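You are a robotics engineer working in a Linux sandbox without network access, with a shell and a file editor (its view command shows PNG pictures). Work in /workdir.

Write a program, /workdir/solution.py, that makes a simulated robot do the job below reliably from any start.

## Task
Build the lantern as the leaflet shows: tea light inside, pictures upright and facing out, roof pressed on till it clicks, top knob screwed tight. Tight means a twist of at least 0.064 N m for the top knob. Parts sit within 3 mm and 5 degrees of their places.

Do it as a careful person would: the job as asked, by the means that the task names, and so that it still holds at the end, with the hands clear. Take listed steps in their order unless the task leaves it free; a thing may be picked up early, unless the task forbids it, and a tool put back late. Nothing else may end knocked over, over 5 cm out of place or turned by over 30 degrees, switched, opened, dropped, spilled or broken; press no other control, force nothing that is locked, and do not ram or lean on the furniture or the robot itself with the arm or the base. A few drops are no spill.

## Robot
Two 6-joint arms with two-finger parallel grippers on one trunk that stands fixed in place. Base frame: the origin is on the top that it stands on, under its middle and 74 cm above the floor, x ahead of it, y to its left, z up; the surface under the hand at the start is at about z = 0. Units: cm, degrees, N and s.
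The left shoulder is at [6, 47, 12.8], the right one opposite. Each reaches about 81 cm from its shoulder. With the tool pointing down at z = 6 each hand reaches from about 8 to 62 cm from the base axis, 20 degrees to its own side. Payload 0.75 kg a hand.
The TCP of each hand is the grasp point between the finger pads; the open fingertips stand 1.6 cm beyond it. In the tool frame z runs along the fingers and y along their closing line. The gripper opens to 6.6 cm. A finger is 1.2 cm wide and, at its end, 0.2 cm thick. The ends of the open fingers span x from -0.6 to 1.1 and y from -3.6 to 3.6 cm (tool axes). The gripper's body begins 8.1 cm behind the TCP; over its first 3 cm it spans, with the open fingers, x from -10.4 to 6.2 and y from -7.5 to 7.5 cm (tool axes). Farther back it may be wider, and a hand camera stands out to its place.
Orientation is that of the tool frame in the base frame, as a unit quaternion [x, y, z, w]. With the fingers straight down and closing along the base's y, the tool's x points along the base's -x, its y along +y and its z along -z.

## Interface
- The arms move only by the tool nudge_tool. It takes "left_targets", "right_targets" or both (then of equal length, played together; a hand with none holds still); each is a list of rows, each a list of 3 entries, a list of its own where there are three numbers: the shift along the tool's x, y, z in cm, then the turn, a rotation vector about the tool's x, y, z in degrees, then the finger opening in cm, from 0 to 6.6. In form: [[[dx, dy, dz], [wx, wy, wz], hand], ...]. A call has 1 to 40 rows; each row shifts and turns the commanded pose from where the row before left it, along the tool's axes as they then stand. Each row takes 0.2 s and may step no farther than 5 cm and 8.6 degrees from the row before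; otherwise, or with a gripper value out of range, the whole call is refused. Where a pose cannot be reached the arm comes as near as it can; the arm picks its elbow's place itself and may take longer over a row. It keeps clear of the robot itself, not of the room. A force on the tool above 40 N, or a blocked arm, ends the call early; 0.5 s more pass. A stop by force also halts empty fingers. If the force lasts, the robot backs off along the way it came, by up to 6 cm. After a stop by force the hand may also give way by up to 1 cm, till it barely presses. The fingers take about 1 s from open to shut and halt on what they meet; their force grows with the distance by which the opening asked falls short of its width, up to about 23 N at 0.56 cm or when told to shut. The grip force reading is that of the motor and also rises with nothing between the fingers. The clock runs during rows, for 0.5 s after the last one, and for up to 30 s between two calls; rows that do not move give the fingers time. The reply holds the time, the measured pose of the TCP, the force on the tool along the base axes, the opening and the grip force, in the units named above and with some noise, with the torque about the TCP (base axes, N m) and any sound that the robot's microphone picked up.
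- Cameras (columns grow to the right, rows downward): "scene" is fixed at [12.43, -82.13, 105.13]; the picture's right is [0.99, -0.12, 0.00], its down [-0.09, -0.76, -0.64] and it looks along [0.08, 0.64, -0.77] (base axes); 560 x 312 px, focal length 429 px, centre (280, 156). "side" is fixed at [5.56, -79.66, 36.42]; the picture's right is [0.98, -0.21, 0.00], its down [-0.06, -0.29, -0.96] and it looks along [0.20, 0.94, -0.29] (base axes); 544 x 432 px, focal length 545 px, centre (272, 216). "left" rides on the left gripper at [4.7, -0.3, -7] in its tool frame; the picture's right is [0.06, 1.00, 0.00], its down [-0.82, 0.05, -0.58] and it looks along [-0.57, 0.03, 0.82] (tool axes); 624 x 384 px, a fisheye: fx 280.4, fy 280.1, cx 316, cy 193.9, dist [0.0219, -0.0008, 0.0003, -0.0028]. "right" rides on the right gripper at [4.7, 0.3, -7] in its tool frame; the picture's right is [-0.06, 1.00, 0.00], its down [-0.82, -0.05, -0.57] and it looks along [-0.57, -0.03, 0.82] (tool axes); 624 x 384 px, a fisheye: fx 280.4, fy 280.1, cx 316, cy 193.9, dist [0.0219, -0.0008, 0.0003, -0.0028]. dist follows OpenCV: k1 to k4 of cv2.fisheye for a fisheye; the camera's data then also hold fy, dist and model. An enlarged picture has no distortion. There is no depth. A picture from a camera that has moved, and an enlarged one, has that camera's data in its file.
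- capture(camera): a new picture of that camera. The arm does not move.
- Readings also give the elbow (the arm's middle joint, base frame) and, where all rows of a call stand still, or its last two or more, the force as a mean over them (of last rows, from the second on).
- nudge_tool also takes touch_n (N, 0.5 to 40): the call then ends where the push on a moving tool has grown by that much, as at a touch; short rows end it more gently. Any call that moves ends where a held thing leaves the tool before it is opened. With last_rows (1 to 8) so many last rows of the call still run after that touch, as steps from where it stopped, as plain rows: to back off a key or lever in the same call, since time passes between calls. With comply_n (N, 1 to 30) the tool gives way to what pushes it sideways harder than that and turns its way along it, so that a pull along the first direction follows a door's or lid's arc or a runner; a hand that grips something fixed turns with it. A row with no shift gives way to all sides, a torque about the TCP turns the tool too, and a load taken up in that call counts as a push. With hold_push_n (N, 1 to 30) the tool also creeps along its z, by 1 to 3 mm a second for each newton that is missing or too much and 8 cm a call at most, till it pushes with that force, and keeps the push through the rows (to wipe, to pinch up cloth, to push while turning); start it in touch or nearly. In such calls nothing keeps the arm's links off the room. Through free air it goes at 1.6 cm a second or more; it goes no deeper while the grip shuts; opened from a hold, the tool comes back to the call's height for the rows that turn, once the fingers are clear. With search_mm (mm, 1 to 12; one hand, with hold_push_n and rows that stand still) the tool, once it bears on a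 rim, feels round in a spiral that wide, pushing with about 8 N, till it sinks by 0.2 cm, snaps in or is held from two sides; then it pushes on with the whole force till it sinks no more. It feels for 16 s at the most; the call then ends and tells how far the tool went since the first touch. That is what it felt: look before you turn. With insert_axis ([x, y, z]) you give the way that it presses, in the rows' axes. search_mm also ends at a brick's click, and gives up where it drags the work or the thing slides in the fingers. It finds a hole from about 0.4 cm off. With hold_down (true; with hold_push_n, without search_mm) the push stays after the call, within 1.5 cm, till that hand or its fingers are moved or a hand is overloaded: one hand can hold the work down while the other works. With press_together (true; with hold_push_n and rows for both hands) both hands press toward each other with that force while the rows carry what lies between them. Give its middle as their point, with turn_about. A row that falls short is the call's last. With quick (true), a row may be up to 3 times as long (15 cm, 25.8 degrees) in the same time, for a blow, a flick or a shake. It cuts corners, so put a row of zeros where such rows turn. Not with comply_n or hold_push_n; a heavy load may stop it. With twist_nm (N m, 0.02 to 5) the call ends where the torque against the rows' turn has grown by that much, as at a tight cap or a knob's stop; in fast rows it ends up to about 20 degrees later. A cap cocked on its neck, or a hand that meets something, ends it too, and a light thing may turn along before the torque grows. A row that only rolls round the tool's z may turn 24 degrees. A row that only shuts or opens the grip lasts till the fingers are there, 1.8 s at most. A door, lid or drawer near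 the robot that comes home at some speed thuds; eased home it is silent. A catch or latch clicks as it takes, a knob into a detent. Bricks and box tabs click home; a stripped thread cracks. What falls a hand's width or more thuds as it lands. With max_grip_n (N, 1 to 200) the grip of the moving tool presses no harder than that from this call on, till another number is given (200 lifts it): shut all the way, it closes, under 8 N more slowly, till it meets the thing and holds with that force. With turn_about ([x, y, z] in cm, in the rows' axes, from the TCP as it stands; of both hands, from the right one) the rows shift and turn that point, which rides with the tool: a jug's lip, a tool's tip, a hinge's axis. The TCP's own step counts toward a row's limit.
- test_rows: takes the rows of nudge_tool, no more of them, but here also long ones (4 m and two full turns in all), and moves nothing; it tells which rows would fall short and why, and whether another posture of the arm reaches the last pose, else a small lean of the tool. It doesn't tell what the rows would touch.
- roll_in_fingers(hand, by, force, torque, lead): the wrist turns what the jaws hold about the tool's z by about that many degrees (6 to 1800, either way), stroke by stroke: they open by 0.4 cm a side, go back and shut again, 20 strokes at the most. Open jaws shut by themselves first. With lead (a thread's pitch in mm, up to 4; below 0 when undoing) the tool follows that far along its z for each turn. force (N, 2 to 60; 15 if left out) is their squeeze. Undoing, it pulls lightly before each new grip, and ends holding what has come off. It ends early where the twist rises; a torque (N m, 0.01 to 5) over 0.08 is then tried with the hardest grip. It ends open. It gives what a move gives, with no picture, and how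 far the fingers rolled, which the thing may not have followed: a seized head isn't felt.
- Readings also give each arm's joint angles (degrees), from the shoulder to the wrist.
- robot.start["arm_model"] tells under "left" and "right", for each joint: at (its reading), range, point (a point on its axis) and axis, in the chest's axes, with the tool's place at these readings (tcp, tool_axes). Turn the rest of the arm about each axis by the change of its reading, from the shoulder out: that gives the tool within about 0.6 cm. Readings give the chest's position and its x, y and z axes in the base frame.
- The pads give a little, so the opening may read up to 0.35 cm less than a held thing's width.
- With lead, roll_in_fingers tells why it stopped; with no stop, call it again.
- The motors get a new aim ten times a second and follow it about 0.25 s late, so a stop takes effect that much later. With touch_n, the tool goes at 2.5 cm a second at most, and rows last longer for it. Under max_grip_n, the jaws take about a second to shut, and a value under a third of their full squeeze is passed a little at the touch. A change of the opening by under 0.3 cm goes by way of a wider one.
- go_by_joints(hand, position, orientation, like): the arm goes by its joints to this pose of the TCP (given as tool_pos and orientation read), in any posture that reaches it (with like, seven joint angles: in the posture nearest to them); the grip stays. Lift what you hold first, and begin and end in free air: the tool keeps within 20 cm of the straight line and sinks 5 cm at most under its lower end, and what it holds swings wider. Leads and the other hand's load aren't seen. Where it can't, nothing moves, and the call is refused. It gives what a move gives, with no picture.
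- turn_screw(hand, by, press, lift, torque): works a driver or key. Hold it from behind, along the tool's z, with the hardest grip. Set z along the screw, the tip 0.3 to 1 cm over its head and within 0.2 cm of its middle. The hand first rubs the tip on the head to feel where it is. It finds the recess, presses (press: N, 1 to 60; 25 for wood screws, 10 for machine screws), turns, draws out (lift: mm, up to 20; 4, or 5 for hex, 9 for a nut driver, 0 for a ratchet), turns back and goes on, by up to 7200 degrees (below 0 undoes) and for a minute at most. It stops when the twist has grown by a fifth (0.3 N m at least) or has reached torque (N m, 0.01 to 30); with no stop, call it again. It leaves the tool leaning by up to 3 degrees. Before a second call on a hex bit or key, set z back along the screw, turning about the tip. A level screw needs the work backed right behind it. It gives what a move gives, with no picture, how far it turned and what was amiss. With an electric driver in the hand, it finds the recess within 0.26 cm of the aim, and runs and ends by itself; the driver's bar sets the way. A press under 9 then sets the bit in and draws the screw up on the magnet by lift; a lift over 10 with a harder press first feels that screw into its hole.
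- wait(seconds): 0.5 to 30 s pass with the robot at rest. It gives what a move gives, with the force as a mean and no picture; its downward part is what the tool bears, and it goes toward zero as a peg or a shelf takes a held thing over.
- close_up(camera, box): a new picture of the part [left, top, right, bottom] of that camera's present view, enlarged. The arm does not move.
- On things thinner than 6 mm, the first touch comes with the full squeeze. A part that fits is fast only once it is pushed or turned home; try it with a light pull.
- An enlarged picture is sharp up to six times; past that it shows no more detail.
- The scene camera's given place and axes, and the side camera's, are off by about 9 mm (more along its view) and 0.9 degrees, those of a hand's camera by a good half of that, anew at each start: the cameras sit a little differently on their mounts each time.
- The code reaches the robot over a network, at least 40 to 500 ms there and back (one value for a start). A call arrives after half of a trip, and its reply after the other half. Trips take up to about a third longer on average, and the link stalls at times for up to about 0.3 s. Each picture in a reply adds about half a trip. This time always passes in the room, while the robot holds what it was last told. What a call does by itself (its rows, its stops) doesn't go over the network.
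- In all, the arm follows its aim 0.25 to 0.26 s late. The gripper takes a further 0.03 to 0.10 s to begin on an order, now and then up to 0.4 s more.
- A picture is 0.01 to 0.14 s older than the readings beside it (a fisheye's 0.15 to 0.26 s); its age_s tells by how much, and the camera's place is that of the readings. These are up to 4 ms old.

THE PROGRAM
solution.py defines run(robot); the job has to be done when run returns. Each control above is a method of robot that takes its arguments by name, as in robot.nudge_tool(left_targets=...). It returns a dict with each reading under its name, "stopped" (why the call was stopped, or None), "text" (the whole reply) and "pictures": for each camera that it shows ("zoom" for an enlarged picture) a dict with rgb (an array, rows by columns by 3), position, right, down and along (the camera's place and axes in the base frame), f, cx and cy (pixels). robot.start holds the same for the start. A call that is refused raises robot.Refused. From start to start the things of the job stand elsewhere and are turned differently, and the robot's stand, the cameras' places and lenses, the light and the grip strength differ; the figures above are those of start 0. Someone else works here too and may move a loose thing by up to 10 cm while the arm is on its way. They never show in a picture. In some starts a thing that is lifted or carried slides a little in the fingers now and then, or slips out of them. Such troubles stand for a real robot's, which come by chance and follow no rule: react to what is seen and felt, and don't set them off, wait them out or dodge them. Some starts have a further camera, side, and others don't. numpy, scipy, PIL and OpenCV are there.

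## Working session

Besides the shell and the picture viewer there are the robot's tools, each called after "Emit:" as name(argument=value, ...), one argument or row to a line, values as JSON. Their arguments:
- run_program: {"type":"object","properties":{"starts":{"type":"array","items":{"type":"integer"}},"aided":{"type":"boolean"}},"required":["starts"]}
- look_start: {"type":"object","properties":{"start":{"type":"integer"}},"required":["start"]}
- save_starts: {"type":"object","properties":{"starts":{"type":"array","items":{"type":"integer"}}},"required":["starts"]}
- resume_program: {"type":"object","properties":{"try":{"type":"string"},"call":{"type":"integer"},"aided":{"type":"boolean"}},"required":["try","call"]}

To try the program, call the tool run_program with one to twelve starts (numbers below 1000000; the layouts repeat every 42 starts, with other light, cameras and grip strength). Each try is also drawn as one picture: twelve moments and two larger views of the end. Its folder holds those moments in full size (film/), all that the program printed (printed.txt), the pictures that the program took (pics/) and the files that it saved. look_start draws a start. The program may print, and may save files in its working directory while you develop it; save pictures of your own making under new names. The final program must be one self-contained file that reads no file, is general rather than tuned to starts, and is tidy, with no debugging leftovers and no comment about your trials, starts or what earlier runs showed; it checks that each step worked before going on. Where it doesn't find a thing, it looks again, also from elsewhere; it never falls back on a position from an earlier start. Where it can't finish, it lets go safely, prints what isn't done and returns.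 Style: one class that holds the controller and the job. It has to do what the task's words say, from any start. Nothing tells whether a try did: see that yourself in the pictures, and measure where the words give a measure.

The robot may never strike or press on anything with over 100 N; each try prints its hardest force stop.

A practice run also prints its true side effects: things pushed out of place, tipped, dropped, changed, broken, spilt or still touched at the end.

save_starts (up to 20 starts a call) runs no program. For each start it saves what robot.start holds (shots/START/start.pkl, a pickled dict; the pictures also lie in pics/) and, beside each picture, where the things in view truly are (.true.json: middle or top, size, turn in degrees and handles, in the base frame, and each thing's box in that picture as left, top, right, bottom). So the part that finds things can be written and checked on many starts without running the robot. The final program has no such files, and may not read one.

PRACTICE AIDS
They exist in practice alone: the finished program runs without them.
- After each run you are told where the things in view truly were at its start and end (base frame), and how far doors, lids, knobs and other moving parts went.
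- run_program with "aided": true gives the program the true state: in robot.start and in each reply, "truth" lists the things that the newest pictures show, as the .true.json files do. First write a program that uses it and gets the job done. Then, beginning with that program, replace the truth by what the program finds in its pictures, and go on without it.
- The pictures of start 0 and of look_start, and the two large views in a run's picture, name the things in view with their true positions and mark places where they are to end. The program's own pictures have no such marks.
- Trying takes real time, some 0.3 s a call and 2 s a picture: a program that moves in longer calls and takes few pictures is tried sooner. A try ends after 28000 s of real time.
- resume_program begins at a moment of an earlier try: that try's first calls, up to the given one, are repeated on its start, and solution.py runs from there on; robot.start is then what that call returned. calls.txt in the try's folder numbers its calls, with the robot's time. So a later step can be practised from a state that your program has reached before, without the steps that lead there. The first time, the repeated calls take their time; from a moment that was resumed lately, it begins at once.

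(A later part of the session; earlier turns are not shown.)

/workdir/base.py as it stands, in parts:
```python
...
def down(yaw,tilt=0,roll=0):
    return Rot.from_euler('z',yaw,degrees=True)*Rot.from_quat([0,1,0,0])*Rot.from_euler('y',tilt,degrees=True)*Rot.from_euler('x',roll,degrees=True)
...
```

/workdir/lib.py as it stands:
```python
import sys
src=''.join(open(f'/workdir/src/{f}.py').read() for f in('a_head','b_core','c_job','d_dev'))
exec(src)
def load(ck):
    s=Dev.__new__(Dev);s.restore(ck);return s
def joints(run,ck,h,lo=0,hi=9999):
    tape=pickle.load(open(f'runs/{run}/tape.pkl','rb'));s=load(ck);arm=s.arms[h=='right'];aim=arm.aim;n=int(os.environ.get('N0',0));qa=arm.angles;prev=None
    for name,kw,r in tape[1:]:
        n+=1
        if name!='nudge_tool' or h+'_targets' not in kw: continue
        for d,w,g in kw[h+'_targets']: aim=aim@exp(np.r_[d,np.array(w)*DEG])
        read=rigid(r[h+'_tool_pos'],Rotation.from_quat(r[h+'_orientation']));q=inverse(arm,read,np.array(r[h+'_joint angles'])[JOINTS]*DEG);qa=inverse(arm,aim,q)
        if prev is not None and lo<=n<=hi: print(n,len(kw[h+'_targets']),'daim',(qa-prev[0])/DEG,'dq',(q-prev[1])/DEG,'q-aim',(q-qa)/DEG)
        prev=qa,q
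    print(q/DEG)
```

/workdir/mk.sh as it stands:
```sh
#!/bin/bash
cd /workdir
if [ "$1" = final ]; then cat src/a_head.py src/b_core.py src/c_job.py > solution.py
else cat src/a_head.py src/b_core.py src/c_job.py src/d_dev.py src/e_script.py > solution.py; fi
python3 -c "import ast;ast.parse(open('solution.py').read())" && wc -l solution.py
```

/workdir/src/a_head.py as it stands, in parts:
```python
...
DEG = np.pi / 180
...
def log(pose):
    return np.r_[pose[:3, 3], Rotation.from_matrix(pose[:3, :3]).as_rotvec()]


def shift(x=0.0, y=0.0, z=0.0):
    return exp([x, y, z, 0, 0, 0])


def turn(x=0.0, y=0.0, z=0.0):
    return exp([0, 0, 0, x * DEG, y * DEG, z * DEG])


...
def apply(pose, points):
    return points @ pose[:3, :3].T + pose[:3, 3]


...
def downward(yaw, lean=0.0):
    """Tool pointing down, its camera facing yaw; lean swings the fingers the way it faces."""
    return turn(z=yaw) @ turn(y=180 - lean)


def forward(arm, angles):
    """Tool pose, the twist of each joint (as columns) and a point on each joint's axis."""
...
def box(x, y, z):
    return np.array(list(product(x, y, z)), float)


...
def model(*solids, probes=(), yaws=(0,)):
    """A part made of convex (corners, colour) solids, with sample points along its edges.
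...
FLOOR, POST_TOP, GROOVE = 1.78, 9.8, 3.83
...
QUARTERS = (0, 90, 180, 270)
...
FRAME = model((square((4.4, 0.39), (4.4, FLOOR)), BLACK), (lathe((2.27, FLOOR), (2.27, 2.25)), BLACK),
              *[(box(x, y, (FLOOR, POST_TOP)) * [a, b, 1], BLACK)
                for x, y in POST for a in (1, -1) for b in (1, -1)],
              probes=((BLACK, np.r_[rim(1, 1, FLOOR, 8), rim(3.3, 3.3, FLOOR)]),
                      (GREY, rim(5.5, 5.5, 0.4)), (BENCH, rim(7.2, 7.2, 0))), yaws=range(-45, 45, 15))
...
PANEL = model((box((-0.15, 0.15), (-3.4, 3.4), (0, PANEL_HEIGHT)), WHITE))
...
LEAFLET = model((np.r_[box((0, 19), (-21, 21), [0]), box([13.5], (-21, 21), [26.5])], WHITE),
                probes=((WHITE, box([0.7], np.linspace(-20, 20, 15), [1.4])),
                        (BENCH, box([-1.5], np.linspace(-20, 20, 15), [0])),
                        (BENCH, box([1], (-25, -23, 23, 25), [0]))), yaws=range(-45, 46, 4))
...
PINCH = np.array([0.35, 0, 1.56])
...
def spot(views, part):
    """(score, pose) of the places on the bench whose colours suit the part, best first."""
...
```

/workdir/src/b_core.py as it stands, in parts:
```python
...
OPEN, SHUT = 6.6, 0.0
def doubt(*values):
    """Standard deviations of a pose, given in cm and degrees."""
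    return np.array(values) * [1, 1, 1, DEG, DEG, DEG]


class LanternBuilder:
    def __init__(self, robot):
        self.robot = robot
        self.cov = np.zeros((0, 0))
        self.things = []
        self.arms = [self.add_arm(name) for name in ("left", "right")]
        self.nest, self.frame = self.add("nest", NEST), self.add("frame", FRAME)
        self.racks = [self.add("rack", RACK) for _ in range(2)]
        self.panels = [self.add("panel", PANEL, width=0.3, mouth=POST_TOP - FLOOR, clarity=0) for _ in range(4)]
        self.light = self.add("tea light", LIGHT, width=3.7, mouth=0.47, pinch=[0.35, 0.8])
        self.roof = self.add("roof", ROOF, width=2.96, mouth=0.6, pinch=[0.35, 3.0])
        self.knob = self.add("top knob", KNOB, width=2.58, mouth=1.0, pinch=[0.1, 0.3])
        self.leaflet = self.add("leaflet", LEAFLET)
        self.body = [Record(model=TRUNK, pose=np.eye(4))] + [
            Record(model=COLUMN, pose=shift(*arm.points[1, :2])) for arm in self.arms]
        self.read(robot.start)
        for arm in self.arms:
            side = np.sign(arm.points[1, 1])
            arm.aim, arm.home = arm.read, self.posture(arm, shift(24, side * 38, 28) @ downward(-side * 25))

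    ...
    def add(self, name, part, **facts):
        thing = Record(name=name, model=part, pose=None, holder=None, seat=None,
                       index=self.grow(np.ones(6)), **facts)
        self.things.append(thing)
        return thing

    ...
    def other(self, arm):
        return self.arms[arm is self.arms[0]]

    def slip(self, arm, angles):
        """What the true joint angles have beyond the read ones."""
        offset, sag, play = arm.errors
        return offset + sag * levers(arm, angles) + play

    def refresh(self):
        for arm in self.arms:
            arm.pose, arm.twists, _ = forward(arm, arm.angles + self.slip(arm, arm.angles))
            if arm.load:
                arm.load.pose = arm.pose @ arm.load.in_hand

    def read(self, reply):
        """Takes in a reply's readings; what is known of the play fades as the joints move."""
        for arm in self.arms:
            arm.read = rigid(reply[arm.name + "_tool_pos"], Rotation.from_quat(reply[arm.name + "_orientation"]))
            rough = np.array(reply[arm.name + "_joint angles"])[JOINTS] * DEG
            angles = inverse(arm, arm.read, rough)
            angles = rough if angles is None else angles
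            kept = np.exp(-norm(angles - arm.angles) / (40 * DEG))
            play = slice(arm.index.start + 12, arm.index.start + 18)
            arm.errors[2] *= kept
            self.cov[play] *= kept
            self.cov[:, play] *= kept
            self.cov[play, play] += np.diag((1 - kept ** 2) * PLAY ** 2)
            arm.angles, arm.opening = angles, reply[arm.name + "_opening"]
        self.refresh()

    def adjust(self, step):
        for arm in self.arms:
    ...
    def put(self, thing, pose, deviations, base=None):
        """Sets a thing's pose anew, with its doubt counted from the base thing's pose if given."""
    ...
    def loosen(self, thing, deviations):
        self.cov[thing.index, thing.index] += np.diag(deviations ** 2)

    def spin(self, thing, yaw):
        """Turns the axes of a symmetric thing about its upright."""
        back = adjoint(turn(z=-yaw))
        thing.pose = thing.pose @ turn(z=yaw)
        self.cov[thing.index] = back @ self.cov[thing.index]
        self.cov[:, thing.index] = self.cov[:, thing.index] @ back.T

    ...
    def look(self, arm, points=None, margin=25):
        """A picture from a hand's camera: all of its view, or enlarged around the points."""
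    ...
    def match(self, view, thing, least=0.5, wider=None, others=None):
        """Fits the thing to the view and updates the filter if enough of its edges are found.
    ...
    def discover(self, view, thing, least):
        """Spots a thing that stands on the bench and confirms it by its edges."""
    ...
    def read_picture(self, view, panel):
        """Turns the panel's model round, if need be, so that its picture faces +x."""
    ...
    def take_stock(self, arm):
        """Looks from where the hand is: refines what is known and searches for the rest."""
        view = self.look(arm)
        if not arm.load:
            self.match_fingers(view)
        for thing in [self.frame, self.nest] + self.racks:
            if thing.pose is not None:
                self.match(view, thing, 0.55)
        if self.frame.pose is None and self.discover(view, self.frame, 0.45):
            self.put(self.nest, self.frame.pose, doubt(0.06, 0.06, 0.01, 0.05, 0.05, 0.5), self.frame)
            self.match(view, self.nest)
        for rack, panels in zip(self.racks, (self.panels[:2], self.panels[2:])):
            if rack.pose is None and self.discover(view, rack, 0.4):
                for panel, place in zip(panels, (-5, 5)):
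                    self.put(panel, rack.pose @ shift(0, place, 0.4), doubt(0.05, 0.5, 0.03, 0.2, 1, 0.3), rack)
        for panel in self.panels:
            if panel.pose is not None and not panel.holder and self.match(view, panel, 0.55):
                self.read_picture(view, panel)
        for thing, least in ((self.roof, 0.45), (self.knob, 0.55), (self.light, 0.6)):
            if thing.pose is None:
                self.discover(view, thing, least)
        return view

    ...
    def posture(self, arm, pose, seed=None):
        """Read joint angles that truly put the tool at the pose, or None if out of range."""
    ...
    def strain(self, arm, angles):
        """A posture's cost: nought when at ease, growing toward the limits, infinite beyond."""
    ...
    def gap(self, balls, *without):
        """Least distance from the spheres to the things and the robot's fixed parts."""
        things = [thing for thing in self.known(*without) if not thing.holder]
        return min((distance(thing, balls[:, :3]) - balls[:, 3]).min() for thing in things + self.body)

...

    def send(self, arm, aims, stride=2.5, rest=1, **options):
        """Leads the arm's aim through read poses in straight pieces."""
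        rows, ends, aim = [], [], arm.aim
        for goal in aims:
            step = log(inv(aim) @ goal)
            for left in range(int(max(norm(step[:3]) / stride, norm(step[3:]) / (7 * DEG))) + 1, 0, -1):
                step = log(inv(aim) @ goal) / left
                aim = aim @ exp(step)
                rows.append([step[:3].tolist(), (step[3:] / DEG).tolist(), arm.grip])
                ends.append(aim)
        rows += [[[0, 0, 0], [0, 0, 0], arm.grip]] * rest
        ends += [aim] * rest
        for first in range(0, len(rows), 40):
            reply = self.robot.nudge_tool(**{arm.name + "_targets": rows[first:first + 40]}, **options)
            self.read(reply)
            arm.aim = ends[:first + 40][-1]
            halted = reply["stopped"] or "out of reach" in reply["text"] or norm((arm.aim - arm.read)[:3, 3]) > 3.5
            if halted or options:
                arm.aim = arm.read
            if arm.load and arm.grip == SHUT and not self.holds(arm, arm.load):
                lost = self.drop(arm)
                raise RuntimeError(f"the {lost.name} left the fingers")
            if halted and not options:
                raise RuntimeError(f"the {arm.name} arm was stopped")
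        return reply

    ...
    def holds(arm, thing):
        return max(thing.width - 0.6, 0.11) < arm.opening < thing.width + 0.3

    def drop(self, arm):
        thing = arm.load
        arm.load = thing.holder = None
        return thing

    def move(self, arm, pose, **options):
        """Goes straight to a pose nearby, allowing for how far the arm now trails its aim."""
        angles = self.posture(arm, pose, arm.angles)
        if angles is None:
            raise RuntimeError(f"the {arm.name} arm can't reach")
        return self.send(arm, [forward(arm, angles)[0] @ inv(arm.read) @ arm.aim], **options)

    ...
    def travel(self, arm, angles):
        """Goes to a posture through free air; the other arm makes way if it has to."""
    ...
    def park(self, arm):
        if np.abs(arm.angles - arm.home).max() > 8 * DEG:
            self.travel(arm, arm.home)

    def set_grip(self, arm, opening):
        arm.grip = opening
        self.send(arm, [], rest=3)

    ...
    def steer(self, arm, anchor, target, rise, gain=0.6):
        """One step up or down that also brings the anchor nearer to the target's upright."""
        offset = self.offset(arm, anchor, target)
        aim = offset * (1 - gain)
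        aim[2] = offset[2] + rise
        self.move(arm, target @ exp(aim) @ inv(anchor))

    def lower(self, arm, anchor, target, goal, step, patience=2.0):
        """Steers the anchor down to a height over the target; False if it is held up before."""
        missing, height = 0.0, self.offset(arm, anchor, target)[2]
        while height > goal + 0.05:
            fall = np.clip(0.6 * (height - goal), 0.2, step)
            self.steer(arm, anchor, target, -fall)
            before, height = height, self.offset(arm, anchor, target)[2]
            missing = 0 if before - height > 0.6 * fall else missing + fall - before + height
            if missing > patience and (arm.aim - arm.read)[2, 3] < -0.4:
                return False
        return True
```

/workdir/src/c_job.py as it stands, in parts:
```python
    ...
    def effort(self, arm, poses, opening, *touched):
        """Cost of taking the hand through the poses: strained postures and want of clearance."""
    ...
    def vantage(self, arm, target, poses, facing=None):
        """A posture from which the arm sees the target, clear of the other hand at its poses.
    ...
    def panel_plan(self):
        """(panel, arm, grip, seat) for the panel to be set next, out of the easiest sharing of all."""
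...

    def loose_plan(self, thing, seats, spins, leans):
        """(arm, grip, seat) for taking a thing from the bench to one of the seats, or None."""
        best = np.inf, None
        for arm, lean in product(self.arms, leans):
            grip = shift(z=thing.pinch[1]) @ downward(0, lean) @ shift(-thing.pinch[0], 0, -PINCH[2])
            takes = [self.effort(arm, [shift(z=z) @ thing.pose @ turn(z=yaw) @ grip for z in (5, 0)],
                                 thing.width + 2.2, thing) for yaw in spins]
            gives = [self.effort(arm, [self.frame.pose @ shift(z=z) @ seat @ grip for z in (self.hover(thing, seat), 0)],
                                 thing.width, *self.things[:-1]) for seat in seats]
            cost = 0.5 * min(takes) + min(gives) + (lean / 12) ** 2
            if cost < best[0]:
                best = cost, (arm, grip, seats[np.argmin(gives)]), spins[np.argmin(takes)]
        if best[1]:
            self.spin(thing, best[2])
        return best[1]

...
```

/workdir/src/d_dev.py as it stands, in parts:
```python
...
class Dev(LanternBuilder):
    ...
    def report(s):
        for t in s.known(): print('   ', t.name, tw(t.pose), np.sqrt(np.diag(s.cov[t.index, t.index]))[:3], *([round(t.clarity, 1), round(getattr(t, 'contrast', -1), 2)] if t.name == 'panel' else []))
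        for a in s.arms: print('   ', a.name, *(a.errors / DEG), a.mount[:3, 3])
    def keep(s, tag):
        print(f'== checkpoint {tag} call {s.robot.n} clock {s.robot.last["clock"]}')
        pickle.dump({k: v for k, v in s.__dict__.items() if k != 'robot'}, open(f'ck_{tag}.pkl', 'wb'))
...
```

```bash
cd /workdir && cp -r src src_bak1 && python3 - <<'E'
import re
p='src/b_core.py'; s=open(p).read()
s=s.replace('''        self.things = []
        self.arms''','''        self.things, self.twists, self.clicked, self.tight = [], [], False, False
        self.arms''')
s=s.replace('''        thing = Record(name=name, model=part, pose=None, holder=None, seat=None,
''','''        thing = Record(name=name, model=part, pose=None, holder=None, seat=None, origin=np.eye(4),
''')
s=s.replace('''            arm.angles, arm.opening = angles, reply[arm.name + "_opening"]
        self.refresh()''','''            arm.angles, arm.opening = angles, reply[arm.name + "_opening"]
        self.clicked |= any(line.startswith("heard") and ("snap" in line or "click" in line)
                            for line in reply["text"].splitlines())
        self.refresh()''')
s=s.replace('''            if panel.pose is not None and not panel.holder and self.match(view, panel, 0.55):
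                self.read_picture(view, panel)
        for thing, least in ((self.roof, 0.45), (self.knob, 0.55), (self.light, 0.6)):
            if thing.pose is None:
                self.discover(view, thing, least)
        return view''','''            if panel.pose is not None and panel.seat is None and self.match(view, panel, 0.55):
                self.read_picture(view, panel)
        for thing, least in ((self.roof, 0.45), (self.knob, 0.55), (self.light, 0.6)):
            if thing.pose is None:
                self.discover(view, thing, least)
        return view''')
s=s.replace('''    def send(self, arm, aims, stride=2.5, rest=1, **options):''','''    def send(self, arm, aims, stride=2.5, rest=1):''')
s=s.replace('''rows[first:first + 40]}, **options)''','''rows[first:first + 40]})''')
s=s.replace('''            if halted or options:
''','''            if halted:
''').replace('''            if halted and not options:
''','''            if halted:
''')
s=s.replace('''                lost = self.drop(arm)
                raise RuntimeError(f"the {lost.name} left the fingers")''','''                lost = self.drop(arm)
                self.forget(lost)
                raise RuntimeError(f"the {lost.name} left the fingers")''')
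s=s.replace('''    def move(self, arm, pose, **options):''','''    def forget(self, thing):
        """Gives up what was known of a thing's place; a panel is expected where it was taken."""
        if thing.model is PANEL:
            self.put(thing, thing.origin, doubt(0.3, 0.7, 0.1, 1, 2, 1))
        else:
            thing.origin, thing.pose, thing.seat = thing.pose, None, None

    def move(self, arm, pose):''').replace('''@ inv(arm.read) @ arm.aim], **options)''','''@ inv(arm.read) @ arm.aim])''')
s=s.replace('''            if missing > patience and (arm.aim - arm.read)[2, 3] < -0.4:
                return False''','''            if missing > patience and (arm.aim - arm.read)[2, 3] < -0.4:
                self.send(arm, [shift(z=0.7 * missing) @ arm.aim])
                return False''')
s=s.replace('''"""Steers the anchor down to a height over the target; False if it is held up before."""''','''"""Steers the anchor down to a height over the target; if held up before, eases off: False."""''')
open(p,'w').write(s)

p='src/c_job.py'; s=open(p).read()
i=s.index('    def loose_plan'); 
s=s[:i]+'''    def loose_plan(self, thing, places, hover, touched, leans):
        """(arm, grip, index of the place) for bringing a thing from the bench to one of the places."""
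        best = np.inf, None, 0
        for arm, lean in product(self.arms, leans):
            grip = self.top_grip(thing, lean)
            gives = [self.effort(arm, [shift(z=z) @ place @ grip for z in (hover, 0)], thing.width, thing, *touched)
                     for place in places]
            if min(gives) + (lean / 12) ** 2 < best[0]:
                take, yaw = self.easiest_take(arm, thing, thing.pose, grip)
                cost = 0.5 * take + min(gives) + (lean / 12) ** 2
                if cost < best[0]:
                    best = cost, (arm, grip, int(np.argmin(gives))), yaw
        self.spin(thing, best[2])
        return best[1]

    @staticmethod
    def top_grip(thing, lean):
        return shift(z=thing.pinch[1]) @ downward(0, lean) @ shift(-thing.pinch[0], 0, -PINCH[2])

    def easiest_take(self, arm, thing, pose, grip):
        """(cost, yaw) of the best turn of the grip about a thing that stands at the pose."""
        return min((self.effort(arm, [shift(z=z) @ pose @ turn(z=yaw) @ grip for z in (6, 0)],
                                thing.width + 2.2, thing), yaw) for yaw in thing.spins)

    def free_spot(self, thing):
        """The clear place on the bench where both hands get at the thing most easily."""
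        grip = self.top_grip(thing, 0)
        spots = [point for point in box(range(6, 36, 3), range(-9, 10, 3), [0])
                 if self.gap(np.array([[*point[:2], 1, thing.model.radius + 2.5]]), thing) > 0]
        if not spots:
            raise RuntimeError(f"there is no room to pass the {thing.name} over")
        return shift(*min(spots, key=lambda point: sum(
            self.easiest_take(arm, thing, shift(*point), grip)[0] for arm in self.arms)))

    @staticmethod
    def hover(thing, seat):
        """Height over its seat at which a carried thing clears the lantern."""
        return max(thing.mouth, POST_TOP - seat[2, 3]) + 2.5

    def lantern(self):
        return [self.nest, self.frame] + [thing for thing in self.things if thing.seat is not None]

    # ------------------------------------------------------------ finding

    def lookouts(self):
        return [(arm, shift(x, side * y, z) @ downward(side * yaw, -5))
                for x, y, z, yaw in LOOKOUTS for arm, side in zip(self.arms, (1, -1))]

    def look_out(self, arm, pose):
        angles = self.posture(arm, pose)
        arm.grip = OPEN
        self.travel(arm, angles)
        return self.take_stock(arm)

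    def survey(self):
        """Looks over the bench from both hands till the frame, the racks and the pictures are made out."""
        views, lookouts = [], self.lookouts()
        for count, (arm, pose) in enumerate(lookouts[0:8:2] + lookouts[1:8:2] + lookouts[8:] + lookouts[:8]):
            views.append((self.look_out(arm, pose), arm.angles))
            if count == 7:
                for view, angles in views:
                    view.pose = forward(view.arm, angles + self.slip(view.arm, angles))[0] @ view.arm.mount
                for _, place in spot([view for view, _ in views], LEAFLET)[:1]:
                    self.put(self.leaflet, place, doubt(1, 1, 0.02, 0.1, 0.1, 2))
            self.surveyed = self.frame.pose is not None and all(panel.clarity for panel in self.panels)
            if count >= 7 and self.surveyed:
                return
        raise RuntimeError("the frame or the panels can't be made out")

    def find(self, thing):
        """Searches for a loose thing, first from the places that face where it was last."""
        def remoteness(lookout):
            return norm((lookout[1] @ shift(-14, 0, 23) - thing.origin)[:2, 3])

        for arm, pose in sorted(self.lookouts(), key=remoteness):
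            if thing.pose is None:
                self.look_out(arm, pose)
        if thing.pose is None:
            raise RuntimeError(f"the {thing.name} can't be found")

    # ------------------------------------------------------------ handling

    def grasp(self, arm, thing, grip):
        """Takes the thing with the tool at grip (in the thing's axes), looking on the way down."""
        arm.grip = min(thing.width + 2.2, OPEN)
        self.park(self.other(arm))
        self.travel(arm, self.posture(arm, shift(z=6) @ thing.pose @ grip))
        for height in (3.5, 1.5, 0):
            thing.origin = thing.pose
            view = self.look(arm, apply(thing.pose, thing.model.corners))
            for rack in self.racks:
                self.match(view, rack)
            self.loosen(thing, doubt(0.1, 0.1, 0, 0, 0, 0.5))
            if not self.match(view, thing, 0.45, doubt(1, 1, 0, 0, 0, 8)):
                self.forget(thing)
                raise RuntimeError(f"the {thing.name} is not where it was")
            self.lower(arm, inv(grip), thing.pose, height, 2)
        self.set_grip(arm, SHUT)
        if not self.holds(arm, thing):
            self.set_grip(arm, thing.width + 2.2)
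            self.forget(thing)
            raise RuntimeError(f"the fingers missed the {thing.name}")
        arm.load, thing.holder, thing.origin = thing, arm, thing.pose
        held = inv(arm.pose) @ thing.pose
        self.put(thing, arm.pose @ shift(y=-held[1, 3]) @ held, doubt(0.1, 0.1, 0.1, 1.5, 1.5, 1.5))
        self.lift(arm, 5)

    def lift(self, arm, height):
        start = arm.pose
        upright = shift(*start[:3, 3])
        for rise in (1.0, height - 1.0):
            self.steer(arm, inv(start) @ upright, upright, rise)

    def release(self, arm, room):
        """Opens the fingers by so much and leaves the thing where it was held."""
        pose, thing = arm.load.pose, self.drop(arm)
        self.put(thing, pose, doubt(0.15, 0.15, 0.2, 1.5, 1.5, 1.5), self.frame)
        self.set_grip(arm, thing.width + room)

    def set_down(self, arm, place):
        """Stands the held thing at a place on the bench or in a rack."""
        thing = arm.load
        self.travel(arm, self.posture(arm, shift(z=4) @ place @ inv(thing.in_hand)))
        view = self.look(arm, apply(thing.pose, thing.model.corners), 80)
        for rack in self.racks:
            self.match(view, rack)
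        self.match(view, thing, 0.35, SLIDE)
        self.lower(arm, thing.in_hand, place, 2.2, 1)
        self.lower(arm, thing.in_hand, place, -1, 0.3, 0.8)
        self.release(arm, 2)
        self.put(thing, place, doubt(0.5, 0.5, 0.02, 0.1, 0.1, 3))
        self.lift(arm, 6)

    def fetch(self, thing, seats, leans):
        """Takes a loose thing in a hand that reaches one of its seats, by way of the other if need be."""
        def plan():
            return self.loose_plan(thing, [self.frame.pose @ seat for seat in seats],
                                   self.hover(thing, seats[0]), self.lantern(), leans)

        self.find(thing)
        choice = plan()
        if choice is None:
            places = [self.free_spot(thing)]
            places += [places[0] @ turn(z=yaw) for yaw in range(30, 360, 30)]
            relay = self.loose_plan(thing, places, 4, [], (0, 12, -12, 24, -24, 36))
            if relay is not None:
                self.grasp(relay[0], thing, relay[1])
                self.set_down(relay[0], places[relay[2]])
                choice = plan()
        if choice is None:
            raise RuntimeError(f"the {thing.name} is out of reach")
        self.grasp(choice[0], thing, choice[1])
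        thing.goal = seats[choice[2]]

    def watch(self, arm, thing):
        """Measures the thing and the lantern from both hands; False if neither finds the thing."""
        self.loosen(thing, doubt(0.02, 0.02, 0.02, 0.2, 0.2, 0.2))
        self.loosen(self.frame, doubt(0.01, 0.01, 0, 0, 0, 0.05))
        lantern = apply(self.frame.pose, FRAME.corners)
        seen = []
        for camera, part in ((arm, np.zeros((1, 3))), (self.other(arm), thing.model.corners)):
            view = self.look(camera, np.r_[lantern, apply(thing.pose, part)], 10)
            for fixed in [self.nest, self.frame] + [self.roof] * (thing is self.knob):
                self.match(view, fixed)
            seen.append(self.match(view, thing, 0.35, SLIDE))
        return any(seen)

    def carry(self, thing, rolls=(0,)):
        """Brings the held thing over its seat and the other hand's camera to where it sees both."""
        arm, watcher = thing.holder, self.other(thing.holder)
        target = self.frame.pose @ thing.goal
        poses = [target @ shift(z=z) @ inv(thing.in_hand) @ turn(z=roll)
                 for roll in rolls for z in (self.hover(thing, thing.goal), thing.mouth, 0)]
        self.travel(arm, self.posture(arm, poses[0]))
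        watcher.grip = OPEN
        self.travel(watcher, self.vantage(watcher, apply(target, np.array([0, 0, thing.mouth])), poses,
                                          target[:3, 0] if thing.model is PANEL else None))
        self.watch(arm, thing)
        return arm

    def line_up(self, arm, seat):
        """Holds the thing just over the mouth of its seat, until a new look agrees."""
        thing = arm.load
        for _ in range(4):
            self.lower(arm, thing.in_hand, self.frame.pose @ seat, thing.mouth + 0.9, 2)
            self.watch(arm, thing)
            offset = self.offset(arm, thing.in_hand, self.frame.pose @ seat)
            if norm(offset[:2]) < 0.35 and norm(offset[3:]) < 2.5 * DEG:
                return
            self.steer(arm, thing.in_hand, self.frame.pose @ seat, thing.mouth + 1.5 - offset[2], 0.9)

    def enter(self, arm, depth, patience=0.7):
        """Lets the held thing down till it is so deep in its seat or clicks, lifting it where it catches."""
        thing, self.clicked = arm.load, False
        for attempt in range(12):
            trial = thing.goal @ turn(z=137 * attempt) @ shift(0.03 * attempt ** 0.5) @ turn(z=-137 * attempt)
            self.line_up(arm, trial)
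            if self.lower(arm, thing.in_hand, self.frame.pose @ trial, thing.mouth - depth, 0.3, patience):
                return
            if thing is self.roof and self.clicked:
                return
            self.steer(arm, thing.in_hand, self.frame.pose @ trial, 1.6, 0)
        self.set_down(arm, thing.origin)
        raise RuntimeError(f"the {thing.name} does not go in")

    def leave(self, arm, room, rise):
        """Lets go of the thing in its seat, if it has got there, and draws the hand up."""
        thing = arm.load
        if self.offset(arm, thing.in_hand, self.frame.pose @ thing.goal)[2] > 0.6:
            raise RuntimeError(f"the {thing.name} sticks above its seat")
        self.release(arm, room)
        self.lift(arm, rise)
        thing.seat = thing.goal
        self.put(thing, self.frame.pose @ thing.seat, doubt(0.06, 0.06, 0.04, 0.3, 0.3, 0.3), self.frame)

    def roll(self, arm, angle):
        """Turns the wrist about the fingers; gives the twist against it."""
        reply = self.send(arm, [arm.aim @ turn(z=angle / 2), arm.aim @ turn(z=angle)])
        return -arm.read[:3, 2] @ reply[arm.name + "_wrist_torque"]

    def stroke(self, arm):
        """Turns the knob as far as the wrist goes, or till the twist shows it to be tight."""
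        self.set_grip(arm, SHUT)
        while arm.angles[5] < STROKE * DEG and self.holds(arm, self.knob) and not self.tight:
            self.twists.append(self.roll(arm, self.pace))
            idle = np.median(self.twists)
            recent = np.array(self.twists[-3:]) - idle
            self.pace = 3 if recent.max() > 0.055 else 10
            self.tight = len(self.twists) > 20 and (recent.mean() > 0.09 or recent[-1] > 0.19)
        self.set_grip(arm, 4)

    def back_off(self):
        """Draws both hands straight up, clear of whatever they were at."""
        for arm in self.arms:
            if not arm.load and arm.grip == SHUT:
                self.set_grip(arm, min(arm.opening + 1.4, OPEN))
            ceiling = 21 if norm((arm.pose - self.frame.pose)[:2, 3]) < 10 else 14
            if arm.pose[2, 3] < ceiling - 2:
                self.lift(arm, min(ceiling - arm.pose[2, 3], 10))
            if not arm.load:
                self.take_stock(arm)

    # ------------------------------------------------------------ the job

    def set_light(self):
        if not self.light.holder:
            self.fetch(self.light, [shift(z=FLOOR) @ turn(z=yaw) for yaw in QUARTERS], [0])
        arm = self.carry(self.light)
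        self.enter(arm, 0.3)
        self.lower(arm, self.light.in_hand, self.frame.pose @ self.light.goal, 0, 0.3, 0.4)
        self.leave(arm, 0.9, 11)

    def set_panel(self):
        panel = next((panel for panel in self.panels if panel.holder), None)
        if panel is None:
            panel, arm, grip, panel.goal = self.panel_plan()
            self.grasp(arm, panel, grip)
        arm = self.carry(panel)
        self.enter(arm, 0.6)
        self.watch(arm, panel)
        self.lower(arm, panel.in_hand, self.frame.pose @ panel.goal, 0.1, 0.8, 1.0)
        self.leave(arm, 1.4, 5)

    def set_roof(self):
        if not self.roof.holder:
            self.fetch(self.roof, [shift(z=ROOF_SEAT) @ turn(z=yaw) for yaw in QUARTERS], (0, -10, 10, -20, 20))
        arm = self.carry(self.roof)
        self.enter(arm, 3, 1.6)
        self.leave(arm, 1.6, 6)

    def set_knob(self):
        """Stands the knob on the roof's stud and gives it its first turn."""
        knob = self.knob
        if not knob.holder:
            self.fetch(knob, [shift(z=KNOB_SEAT) @ turn(z=yaw) for yaw in QUARTERS], [0])
        angles = self.posture(knob.holder, self.frame.pose @ knob.goal @ inv(knob.in_hand))
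        if angles is not None:
            knob.goal = knob.goal @ turn(z=angles[5] / DEG + STROKE)
        arm = self.screwer = self.carry(knob, range(0, 2 * STROKE + 1, 45))
        self.line_up(arm, knob.goal)
        self.lower(arm, knob.in_hand, self.frame.pose @ knob.goal, -1, 0.25, 0.7)
        pose = knob.pose
        self.put(self.drop(arm), pose, doubt(0.1, 0.1, 0.15, 1, 1, 0.1), self.roof)
        knob.seat, self.pace = knob.goal, 10
        self.stroke(arm)

    def tighten(self):
        """Screws the knob down stroke by stroke, centring the open fingers on it in between."""
        arm, knob = self.screwer, self.knob
        for _ in range(16):
            errors = []
            for share in (0.5, 1):
                self.roll(arm, share * (-STROKE - arm.angles[5] / DEG))
                self.loosen(knob, doubt(0, 0, 0.1, 0, 0, 0))
                if not self.watch(arm, knob):
                    self.forget(knob)
                    raise RuntimeError("the top knob has come off")
                errors.append(apply(arm.pose, PINCH * [0, 0, 1]) - apply(self.roof.pose, np.array([0, 0, 5.1])))
                self.send(arm, [shift(*-0.5 * np.mean(errors, 0)) @ arm.aim])
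                print("   knob", log(inv(self.roof.pose) @ knob.pose)[:3], "err", errors[-1], "lag", (arm.aim - arm.read)[:3, 3])
            self.stroke(arm)
            print("   twists", np.array(self.twists[-30:]))
            if self.tight:
                self.lift(arm, 5)
                return
        raise RuntimeError("the top knob does not tighten")

    def steps_left(self):
        return [(name, step) for name, step, done in (
            ("survey", self.survey, self.surveyed),
            ("tea light", self.set_light, self.light.seat is not None),
            *[("panel", self.set_panel, panel.seat is not None) for panel in self.panels],
            ("roof", self.set_roof, self.roof.seat is not None),
            ("top knob", self.set_knob, self.knob.seat is not None),
            ("tightening", self.tighten, self.tight)) if not done]

    def build(self):
        troubles = 0
        while self.steps_left() and troubles < 8:
            try:
                self.steps_left()[0][1]()
                self.keep(str(len(self.steps_left())))
            except RuntimeError as trouble:
                print("Setback:", trouble)
                troubles += 1
                self.back_off()
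        for arm in self.arms:
            if arm.load:
                self.set_down(arm, arm.load.origin)
            self.park(arm)
        print("Not done:", *[name for name, _ in self.steps_left()]) if self.steps_left() else print("Done.")


PANEL_SEATS = [turn(z=yaw) @ shift(GROOVE, 0, FLOOR) for yaw in QUARTERS]
ROOF_SEAT, KNOB_SEAT = 9.2, 13.7
STROKE = 135
SLIDE = doubt(0.4, 0.4, 0.4, 5, 5, 5)
# Where the left hand looks from (x, y, z, yaw); the right one mirrors it.
LOOKOUTS = ((14, 14, 25, -20), (26, 16, 22, -95), (28, 26, 23, -145), (16, 28, 26, -15),
            (20, 26, 24, 175), (24, 34, 24, 50), (16, 14, 24, -130), (28, 14, 22, 10))


def run(robot):
    LanternBuilder(robot).build()
'''
open(p,'w').write(s)
p='src/b_core.py'; s=open(p).read()
s=s.replace("self.things, self.twists, self.clicked, self.tight = [], [], False, False","self.things, self.twists = [], []\n        self.surveyed = self.clicked = self.tight = False")
s=s.replace("pinch=[0.35, 0.8])","pinch=[0.35, 0.8], spins=range(0, 360, 15))").replace("pinch=[0.35, 3.0])","pinch=[0.35, 3.0], spins=QUARTERS)").replace("pinch=[0.1, 0.3])","pinch=[0.1, 0.3], spins=range(0, 360, 15))")
open(p,'w').write(s)
E
cat > src/e_script.py <<'E'
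RESUME = None
def script(s):
    s.build(); s.report()
E
cat > t_plan.py <<'E'
from lib import *
import json,glob
class Fake:
    def __init__(s,st): s.start=st
def scene(n):
    st=pickle.load(open(f'shots/{n}/start.pkl','rb')); s=LanternBuilder(Fake(st)); T={}
    for f in sorted(glob.glob(f'shots/{n}/pics/*.true.json')):
        d=json.load(open(f)); d=d if isinstance(d,list) else d.get('things',d)
        for t in d: T[t['name']]=t
    P=lambda k,dy=0: shift(*T[k]['centre'][:2])@turn(z=T[k]['yaw']+dy)
    if 'lantern frame' not in T: return None
    s.frame.pose=s.nest.pose=P('lantern frame',90)
    for r,y,ps in zip(s.racks,(20,-20),(s.panels[:2],s.panels[2:])):
        r.pose=s.frame.pose@shift(5,y)
        for p,d in zip(ps,(-5,5)): p.pose=r.pose@shift(0,d,.4)@turn(z=180)
    s.roof.pose=P('lantern roof'); s.light.pose=P('electric tea light'); s.knob.pose=P('top knob')
    if 'leaflet' in T: s.leaflet.pose=P('leaflet',90)@shift(-9.5)
    return s
if __name__=='__main__':
  for n in map(int,sys.argv[1:]):
    s=scene(n)
    if s is None: continue
    out=[f'{n} F{s.frame.pose[:2,3]}']; t0=time.time()
    if n==0: print([(a.name,round(s.strain(a,s.posture(a,p)),1)) for a,p in s.lookouts()])
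    def grasp(arm,thing,grip):
        lean=np.degrees(np.arcsin(grip[0,2])); out.append(f'{thing.name[-4:]} {arm.name[0]} ln{lean:.0f} take{s.effort(arm,[shift(z=z)@thing.pose@grip for z in (6,0)],thing.width+2.2,thing):.1f}'); thing.in_hand=inv(grip); thing.arm=arm
    def set_down(arm,place): out.append(f'RELAY{place[:2,3]}'); cur.pose=place
    s.grasp=grasp; s.set_down=set_down
    def van(t,rolls=(0,)):
        arm=t.arm; target=s.frame.pose@t.goal
        poses=[target@shift(z=z)@inv(t.in_hand)@turn(z=r) for r in rolls for z in (s.hover(t,t.goal),t.mouth,0)]
        st=max(s.strain(arm,s.posture(arm,p)) for p in poses); out.append(f'give{st:.1f}')
        if st<np.inf:
            w=s.other(arm); a=s.vantage(w,apply(target,np.array([0,0,t.mouth])),poses,target[:3,0] if t.model is PANEL else None)
            out.append('NOVAN' if a is None else f'v{norm((forward(w,a)[0]@w.mount-target@shift(z=t.mouth))[:3,3]):.0f}')
        t.seat=t.goal; t.pose=target; out.append('|')
    for cur,z,leans in((s.light,FLOOR,[0]),(None,0,0),(s.roof,9.2,(0,-10,10,-20,20)),(s.knob,13.7,[0])):
        try:
            if cur is None:
                for i in range(4):
                    p,arm,grip,p.goal=s.panel_plan(); p.arm=arm; p.in_hand=inv(grip); out.append(arm.name[0]); van(p)
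                continue
            s.fetch(cur,[shift(z=z)@turn(z=y) for y in QUARTERS],leans)
            if cur is s.knob:
                a=s.posture(cur.arm,s.frame.pose@cur.goal@inv(cur.in_hand)); cur.goal=cur.goal@turn(z=a[5]/DEG+STROKE); van(cur,range(0,271,45))
            else: van(cur)
        except RuntimeError as e: out.append(str(e).upper())
    print(*out,f'{time.time()-t0:.0f}s',flush=True)
E
./mk.sh; export OMP_NUM_THREADS=1; (python3 t_plan.py $(seq 0 19) > tmp/p1.txt 2>&1 &  python3 t_plan.py $(seq 20 39) > tmp/p2.txt 2>&1; wait); cat tmp/p1.txt tmp/p2.txt
```

```text
1342 solution.py
[('left', np.float64(0.0)), ('right', np.float64(0.0)), ('left', np.float64(0.0)), ('right', np.float64(0.0)), ('left', np.float64(0.0)), ('right', np.float64(0.0)), ('left', np.float64(0.0)), ('right', np.float64(0.0)), ('left', np.float64(0.0)), ('right', np.float64(0.0)), ('left', np.float64(0.0)), ('right', np.float64(0.0)), ('left', np.float64(0.0)), ('right', np.float64(0.0)), ('left', np.float64(0.0)), ('right', np.float64(0.0))]
0 F[24.5  0. ] ight l ln0 take0.0 give0.0 v22 | l give0.0 v22 | r give0.0 v22 | r give0.0 v25 | l give0.0 v22 | roof l ln0 take0.0 give0.0 v22 | knob r ln0 take0.0 give0.1 v25 | 2s
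1 F[19.5 -5. ] ight r ln0 take0.0 give0.0 v25 | r give0.0 v22 | r give0.0 v25 | l give0.1 v22 | l give0.0 v22 | roof l ln10 take0.0 give0.0 v22 | knob r ln0 take0.0 give0.0 v25 | 2s
2 F[24.5  5. ] ight l ln0 take0.0 give0.0 v22 | l give0.0 v22 | l give0.0 v22 | r give0.2 v22 | r give0.3 v22 | roof l ln0 take0.0 give0.0 v22 | knob l ln0 take0.0 giveinf | 2s
3 F[24.5  5. ] ight r ln0 take0.0 give2.4 v22 | l give0.0 v22 | l give0.0 v22 | r give0.2 v22 | r give0.3 v22 | roof l ln0 take0.0 give0.0 v22 | knob l ln0 take0.0 giveinf | 2s
4 F[24.5  0. ] ight r ln0 take0.0 give0.0 v22 | l give0.0 v22 | r give0.0 v22 | r give0.0 v22 | l give0.0 v22 | roof l ln0 take0.0 give0.0 v22 | knob l ln0 take0.5 giveinf | 2s
5 F[19.5  0. ] ight r ln0 take0.0 give0.0 v25 | l give0.0 v22 | l give0.0 v22 | r give0.0 v22 | r give0.0 v25 | roof l ln0 take0.0 give0.0 v22 | knob l ln0 take7.0 give0.5 v22 | 2s
6 F[14.5  0. ] ight l ln0 take0.0 give0.0 v25 | l give0.0 v22 | l give0.0 v22 | r give0.0 v22 | r give0.0 v22 | roof l ln0 take0.0 give0.0 v22 | knob l ln0 take6.9 give0.0 v22 | 2s
7 F[24.5  5. ] ight l ln0 take0.0 give0.0 v22 | l give0.0 v22 | l give0.0 v22 | r give0.2 v22 | r give0.3 v22 | roof l ln0 take0.0 give0.0 v22 | knob l ln0 take4.8 giveinf | 2s
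8 F[24.5  5. ] ight r ln0 take0.0 give2.5 v22 | l give0.0 v22 | l give0.0 v22 | r give0.2 v22 | r give0.3 v22 | roof l ln0 take0.0 give0.0 v22 | knob l ln0 take0.0 giveinf | 2s
9 F[19.5  5. ] ight r ln0 take0.0 give0.6 v25 | l give0.0 v25 | l give0.0 v22 | r give0.1 v22 | r give0.0 v22 | roof l ln0 take0.0 give0.0 v22 | knob l ln0 take0.0 give1.0 v22 | 2s
10 F[19.5  0. ] ight r ln0 take0.0 give0.0 v25 | l give0.0 v22 | l give0.0 v22 | r give0.0 v22 | r give0.0 v22 | roof l ln0 take0.0 give0.0 v22 | knob r ln0 take4.8 give0.0 v25 | 2s
11 F[14.5  5. ] ight l ln0 take0.0 give0.0 v25 | l give0.0 v22 | l give0.0 v22 | r give0.0 v22 | r give0.0 v22 | roof l ln0 take0.0 give0.0 v22 | knob l ln0 take0.0 give0.0 v22 | 2s
12 F[19.5  0. ] ight r ln0 take0.0 give0.0 v25 | l give0.0 v22 | l give0.0 v22 | r give0.0 v22 | r give0.0 v25 | roof l ln0 take0.1 give0.0 v22 | knob r ln0 take8.0 give0.0 v25 | 2s
13 F[19.5  0. ] ight l ln0 take0.0 give0.0 v25 | l give0.0 v22 | l give0.0 v22 | r give0.0 v22 | r give0.0 v25 | roof l ln0 take0.0 give0.0 v22 | knob l ln0 take0.0 give0.6 v22 | 2s
14 F[24.5  5. ] ight l ln0 take0.0 give0.0 v22 | l give0.0 v22 | l give0.0 v22 | r give0.2 v22 | r give0.3 v22 | roof l ln0 take0.0 give0.0 v22 | knob l ln0 take2.8 giveinf | 2s
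15 F[24.5  5. ] ight l ln0 take0.0 give0.0 v22 | l give0.0 v22 | l give0.0 v22 | r give0.2 v22 | r give0.3 v22 | roof l ln0 take0.0 give0.0 v22 | knob l ln0 take4.5 giveinf | 2s
16 F[24.5 10. ] ight l ln0 take0.0 give0.0 v22 | l give0.0 v22 | l give0.0 v22 | l give0.0 v22 | r give0.0 v22 | roof l ln0 take0.0 give0.0 v22 | knob l ln0 take0.2 giveinf | 1s
17 F[24.5 15. ] ight l ln0 take0.1 give0.0 v22 | l give0.0 v22 | l give0.0 v22 | l give0.0 v22 | l give0.0 v22 | roof l ln0 take0.0 give0.0 v22 | knob l ln0 take0.0 give0.3 v22 | 2s
18 F[19.5 15. ] ight l ln0 take0.0 give0.0 v29 | l give0.0 v25 | l give0.0 v22 | l give0.0 v22 | l give0.0 v22 | roof l ln0 take0.0 give0.0 v22 | knob r ln0 take0.0 RELAY[ 9. -6.] knob l ln0 take0.0 giveinf | 6s
19 F[19.5 10. ] ight l ln0 take0.0 give0.0 v29 | l give0.0 v22 | l give0.0 v22 | l give0.0 v22 | r give0.5 v22 | roof l ln0 take0.0 give0.0 v22 | knob l ln0 take0.2 giveinf | 2s
20 F[24.5 10. ] ight l ln0 take0.0 give0.0 v22 | l give0.0 v22 | l give0.0 v22 | l give0.0 v22 | r give0.0 v22 | roof l ln0 take0.0 give0.0 v22 | knob r ln0 take0.0 RELAY[ 9. -6.] knob l ln0 take0.0 giveinf | 7s
21 F[24.5  5. ] ight l ln0 take0.0 give0.0 v22 | l give0.0 v22 | l give0.0 v22 | r give0.2 v22 | r give0.3 v22 | roof l ln0 take0.0 give0.0 v22 | knob l ln0 take0.0 giveinf | 2s
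22 F[24.5  5. ] ight l ln0 take0.0 give0.0 v22 | l give0.0 v22 | l give0.0 v22 | r give0.2 v22 | r give0.3 v22 | roof l ln0 take0.0 give0.0 v22 | knob r ln0 take0.0 RELAY[ 9. -6.] knob l ln0 take0.0 giveinf | 7s
24 F[24.5  0. ] ight r ln0 take0.0 give0.0 v22 | l give0.0 v22 | r give0.0 v22 | r give0.0 v25 | l give0.0 v22 | roof l ln0 take0.0 give0.0 v22 | knob l ln0 take0.0 giveinf | 2s
25 F[24.5  5. ] ight l ln0 take0.0 give0.0 v22 | l give0.0 v22 | l give0.0 v22 | r give0.2 v22 | r give0.3 v22 | roof l ln0 take0.0 give0.0 v22 | knob l ln0 take16.8 giveinf | 2s
26 F[24.5  5. ] ight r ln0 take0.0 give2.5 v22 | l give0.0 v22 | l give0.0 v22 | r give0.2 v22 | r give0.3 v22 | roof l ln0 take0.0 give0.0 v22 | knob l ln0 take0.0 giveinf | 2s
27 F[24.5 10. ] ight l ln0 take0.0 give0.0 v22 | l give0.0 v22 | l give0.0 v22 | l give0.0 v22 | r give0.0 v22 | roof l ln0 take0.0 give0.0 v22 | knob l ln0 take1.7 giveinf | 2s
28 F[24.5  5. ] ight l ln0 take0.0 give0.0 v22 | l give0.0 v22 | l give0.0 v22 | r give0.2 v22 | r give0.3 v22 | roof l ln0 take0.1 give0.0 v22 | knob l ln0 take0.0 giveinf | 2s
29 F[19.5  0. ] ight l ln0 take0.0 give0.0 v25 | l give0.0 v22 | l give0.0 v22 | r give0.0 v22 | r give0.0 v25 | roof l ln0 take0.0 give0.0 v22 | knob r ln0 take0.7 give0.0 v25 | 2s
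30 F[19.5  5. ] ight l ln0 take0.0 give0.0 v25 | l give0.0 v22 | l give0.0 v22 | r give0.1 v22 | r give0.0 v22 | roof l ln0 take0.0 give0.0 v22 | knob l ln0 take6.1 give1.0 v22 | 2s
31 F[24.5 -5. ] ight l ln0 take0.0 give2.5 v22 | r give0.0 v25 | r give0.0 v22 | l give0.2 v22 | l give0.3 v22 | roof l ln-10 take0.0 give0.1 v22 | knob l ln0 take0.0 RELAY[9. 6.] knob r ln0 take0.0 give0.0 v25 | 6s
32 F[24.5 15. ] ight l ln0 take0.0 give0.0 v22 | l give0.0 v22 | l give0.0 v22 | l give0.0 v22 | l give0.0 v22 | roof l ln0 take0.0 give0.0 v22 | knob r ln0 take0.0 RELAY[ 9. -6.] knob l ln0 take0.0 give0.3 v22 | 7s
33 F[24.5  5. ] ight r ln0 take0.0 give2.5 v22 | l give0.0 v22 | l give0.0 v22 | r give0.2 v22 | r give0.3 v22 | roof l ln0 take0.0 give0.0 v22 | knob r ln0 take0.0 RELAY[ 9. -6.] knob l ln0 take0.0 giveinf | 6s
34 F[19.5 10. ] ight l ln0 take0.0 give0.0 v29 | l give0.0 v22 | l give0.0 v22 | l give0.0 v22 | r give0.5 v22 | roof l ln0 take0.0 give0.0 v22 | knob l ln0 take0.0 giveinf | 2s
36 F[19.5  5. ] ight l ln0 take0.0 give0.0 v25 | l give0.0 v22 | l give0.0 v22 | r give0.1 v22 | r give0.0 v22 | roof l ln0 take0.0 give0.0 v22 | knob r ln0 take0.0 giveinf | 2s
37 F[24.5  0. ] ight l ln0 take0.0 give0.0 v22 | l give0.0 v22 | r give0.0 v22 | r give0.0 v22 | l give0.0 v22 | roof l ln0 take0.0 give0.0 v22 | knob r ln0 take0.0 give0.1 v25 | 2s
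38 F[24.5  0. ] ight r ln0 take0.0 give0.0 v22 | l give0.0 v22 | r give0.0 v22 | r give0.0 v22 | l give0.0 v22 | roof l ln0 take0.0 give0.0 v22 | knob l ln0 take0.0 giveinf | 2s
39 F[24.5 -5. ] ight l ln0 take0.0 give2.5 v22 | r give0.0 v22 | r give0.0 v22 | l give0.2 v22 | l give0.3 v22 | roof l ln-10 take0.0 give0.1 v22 | knob r ln0 take0.0 give0.0 v25 | 2s
```

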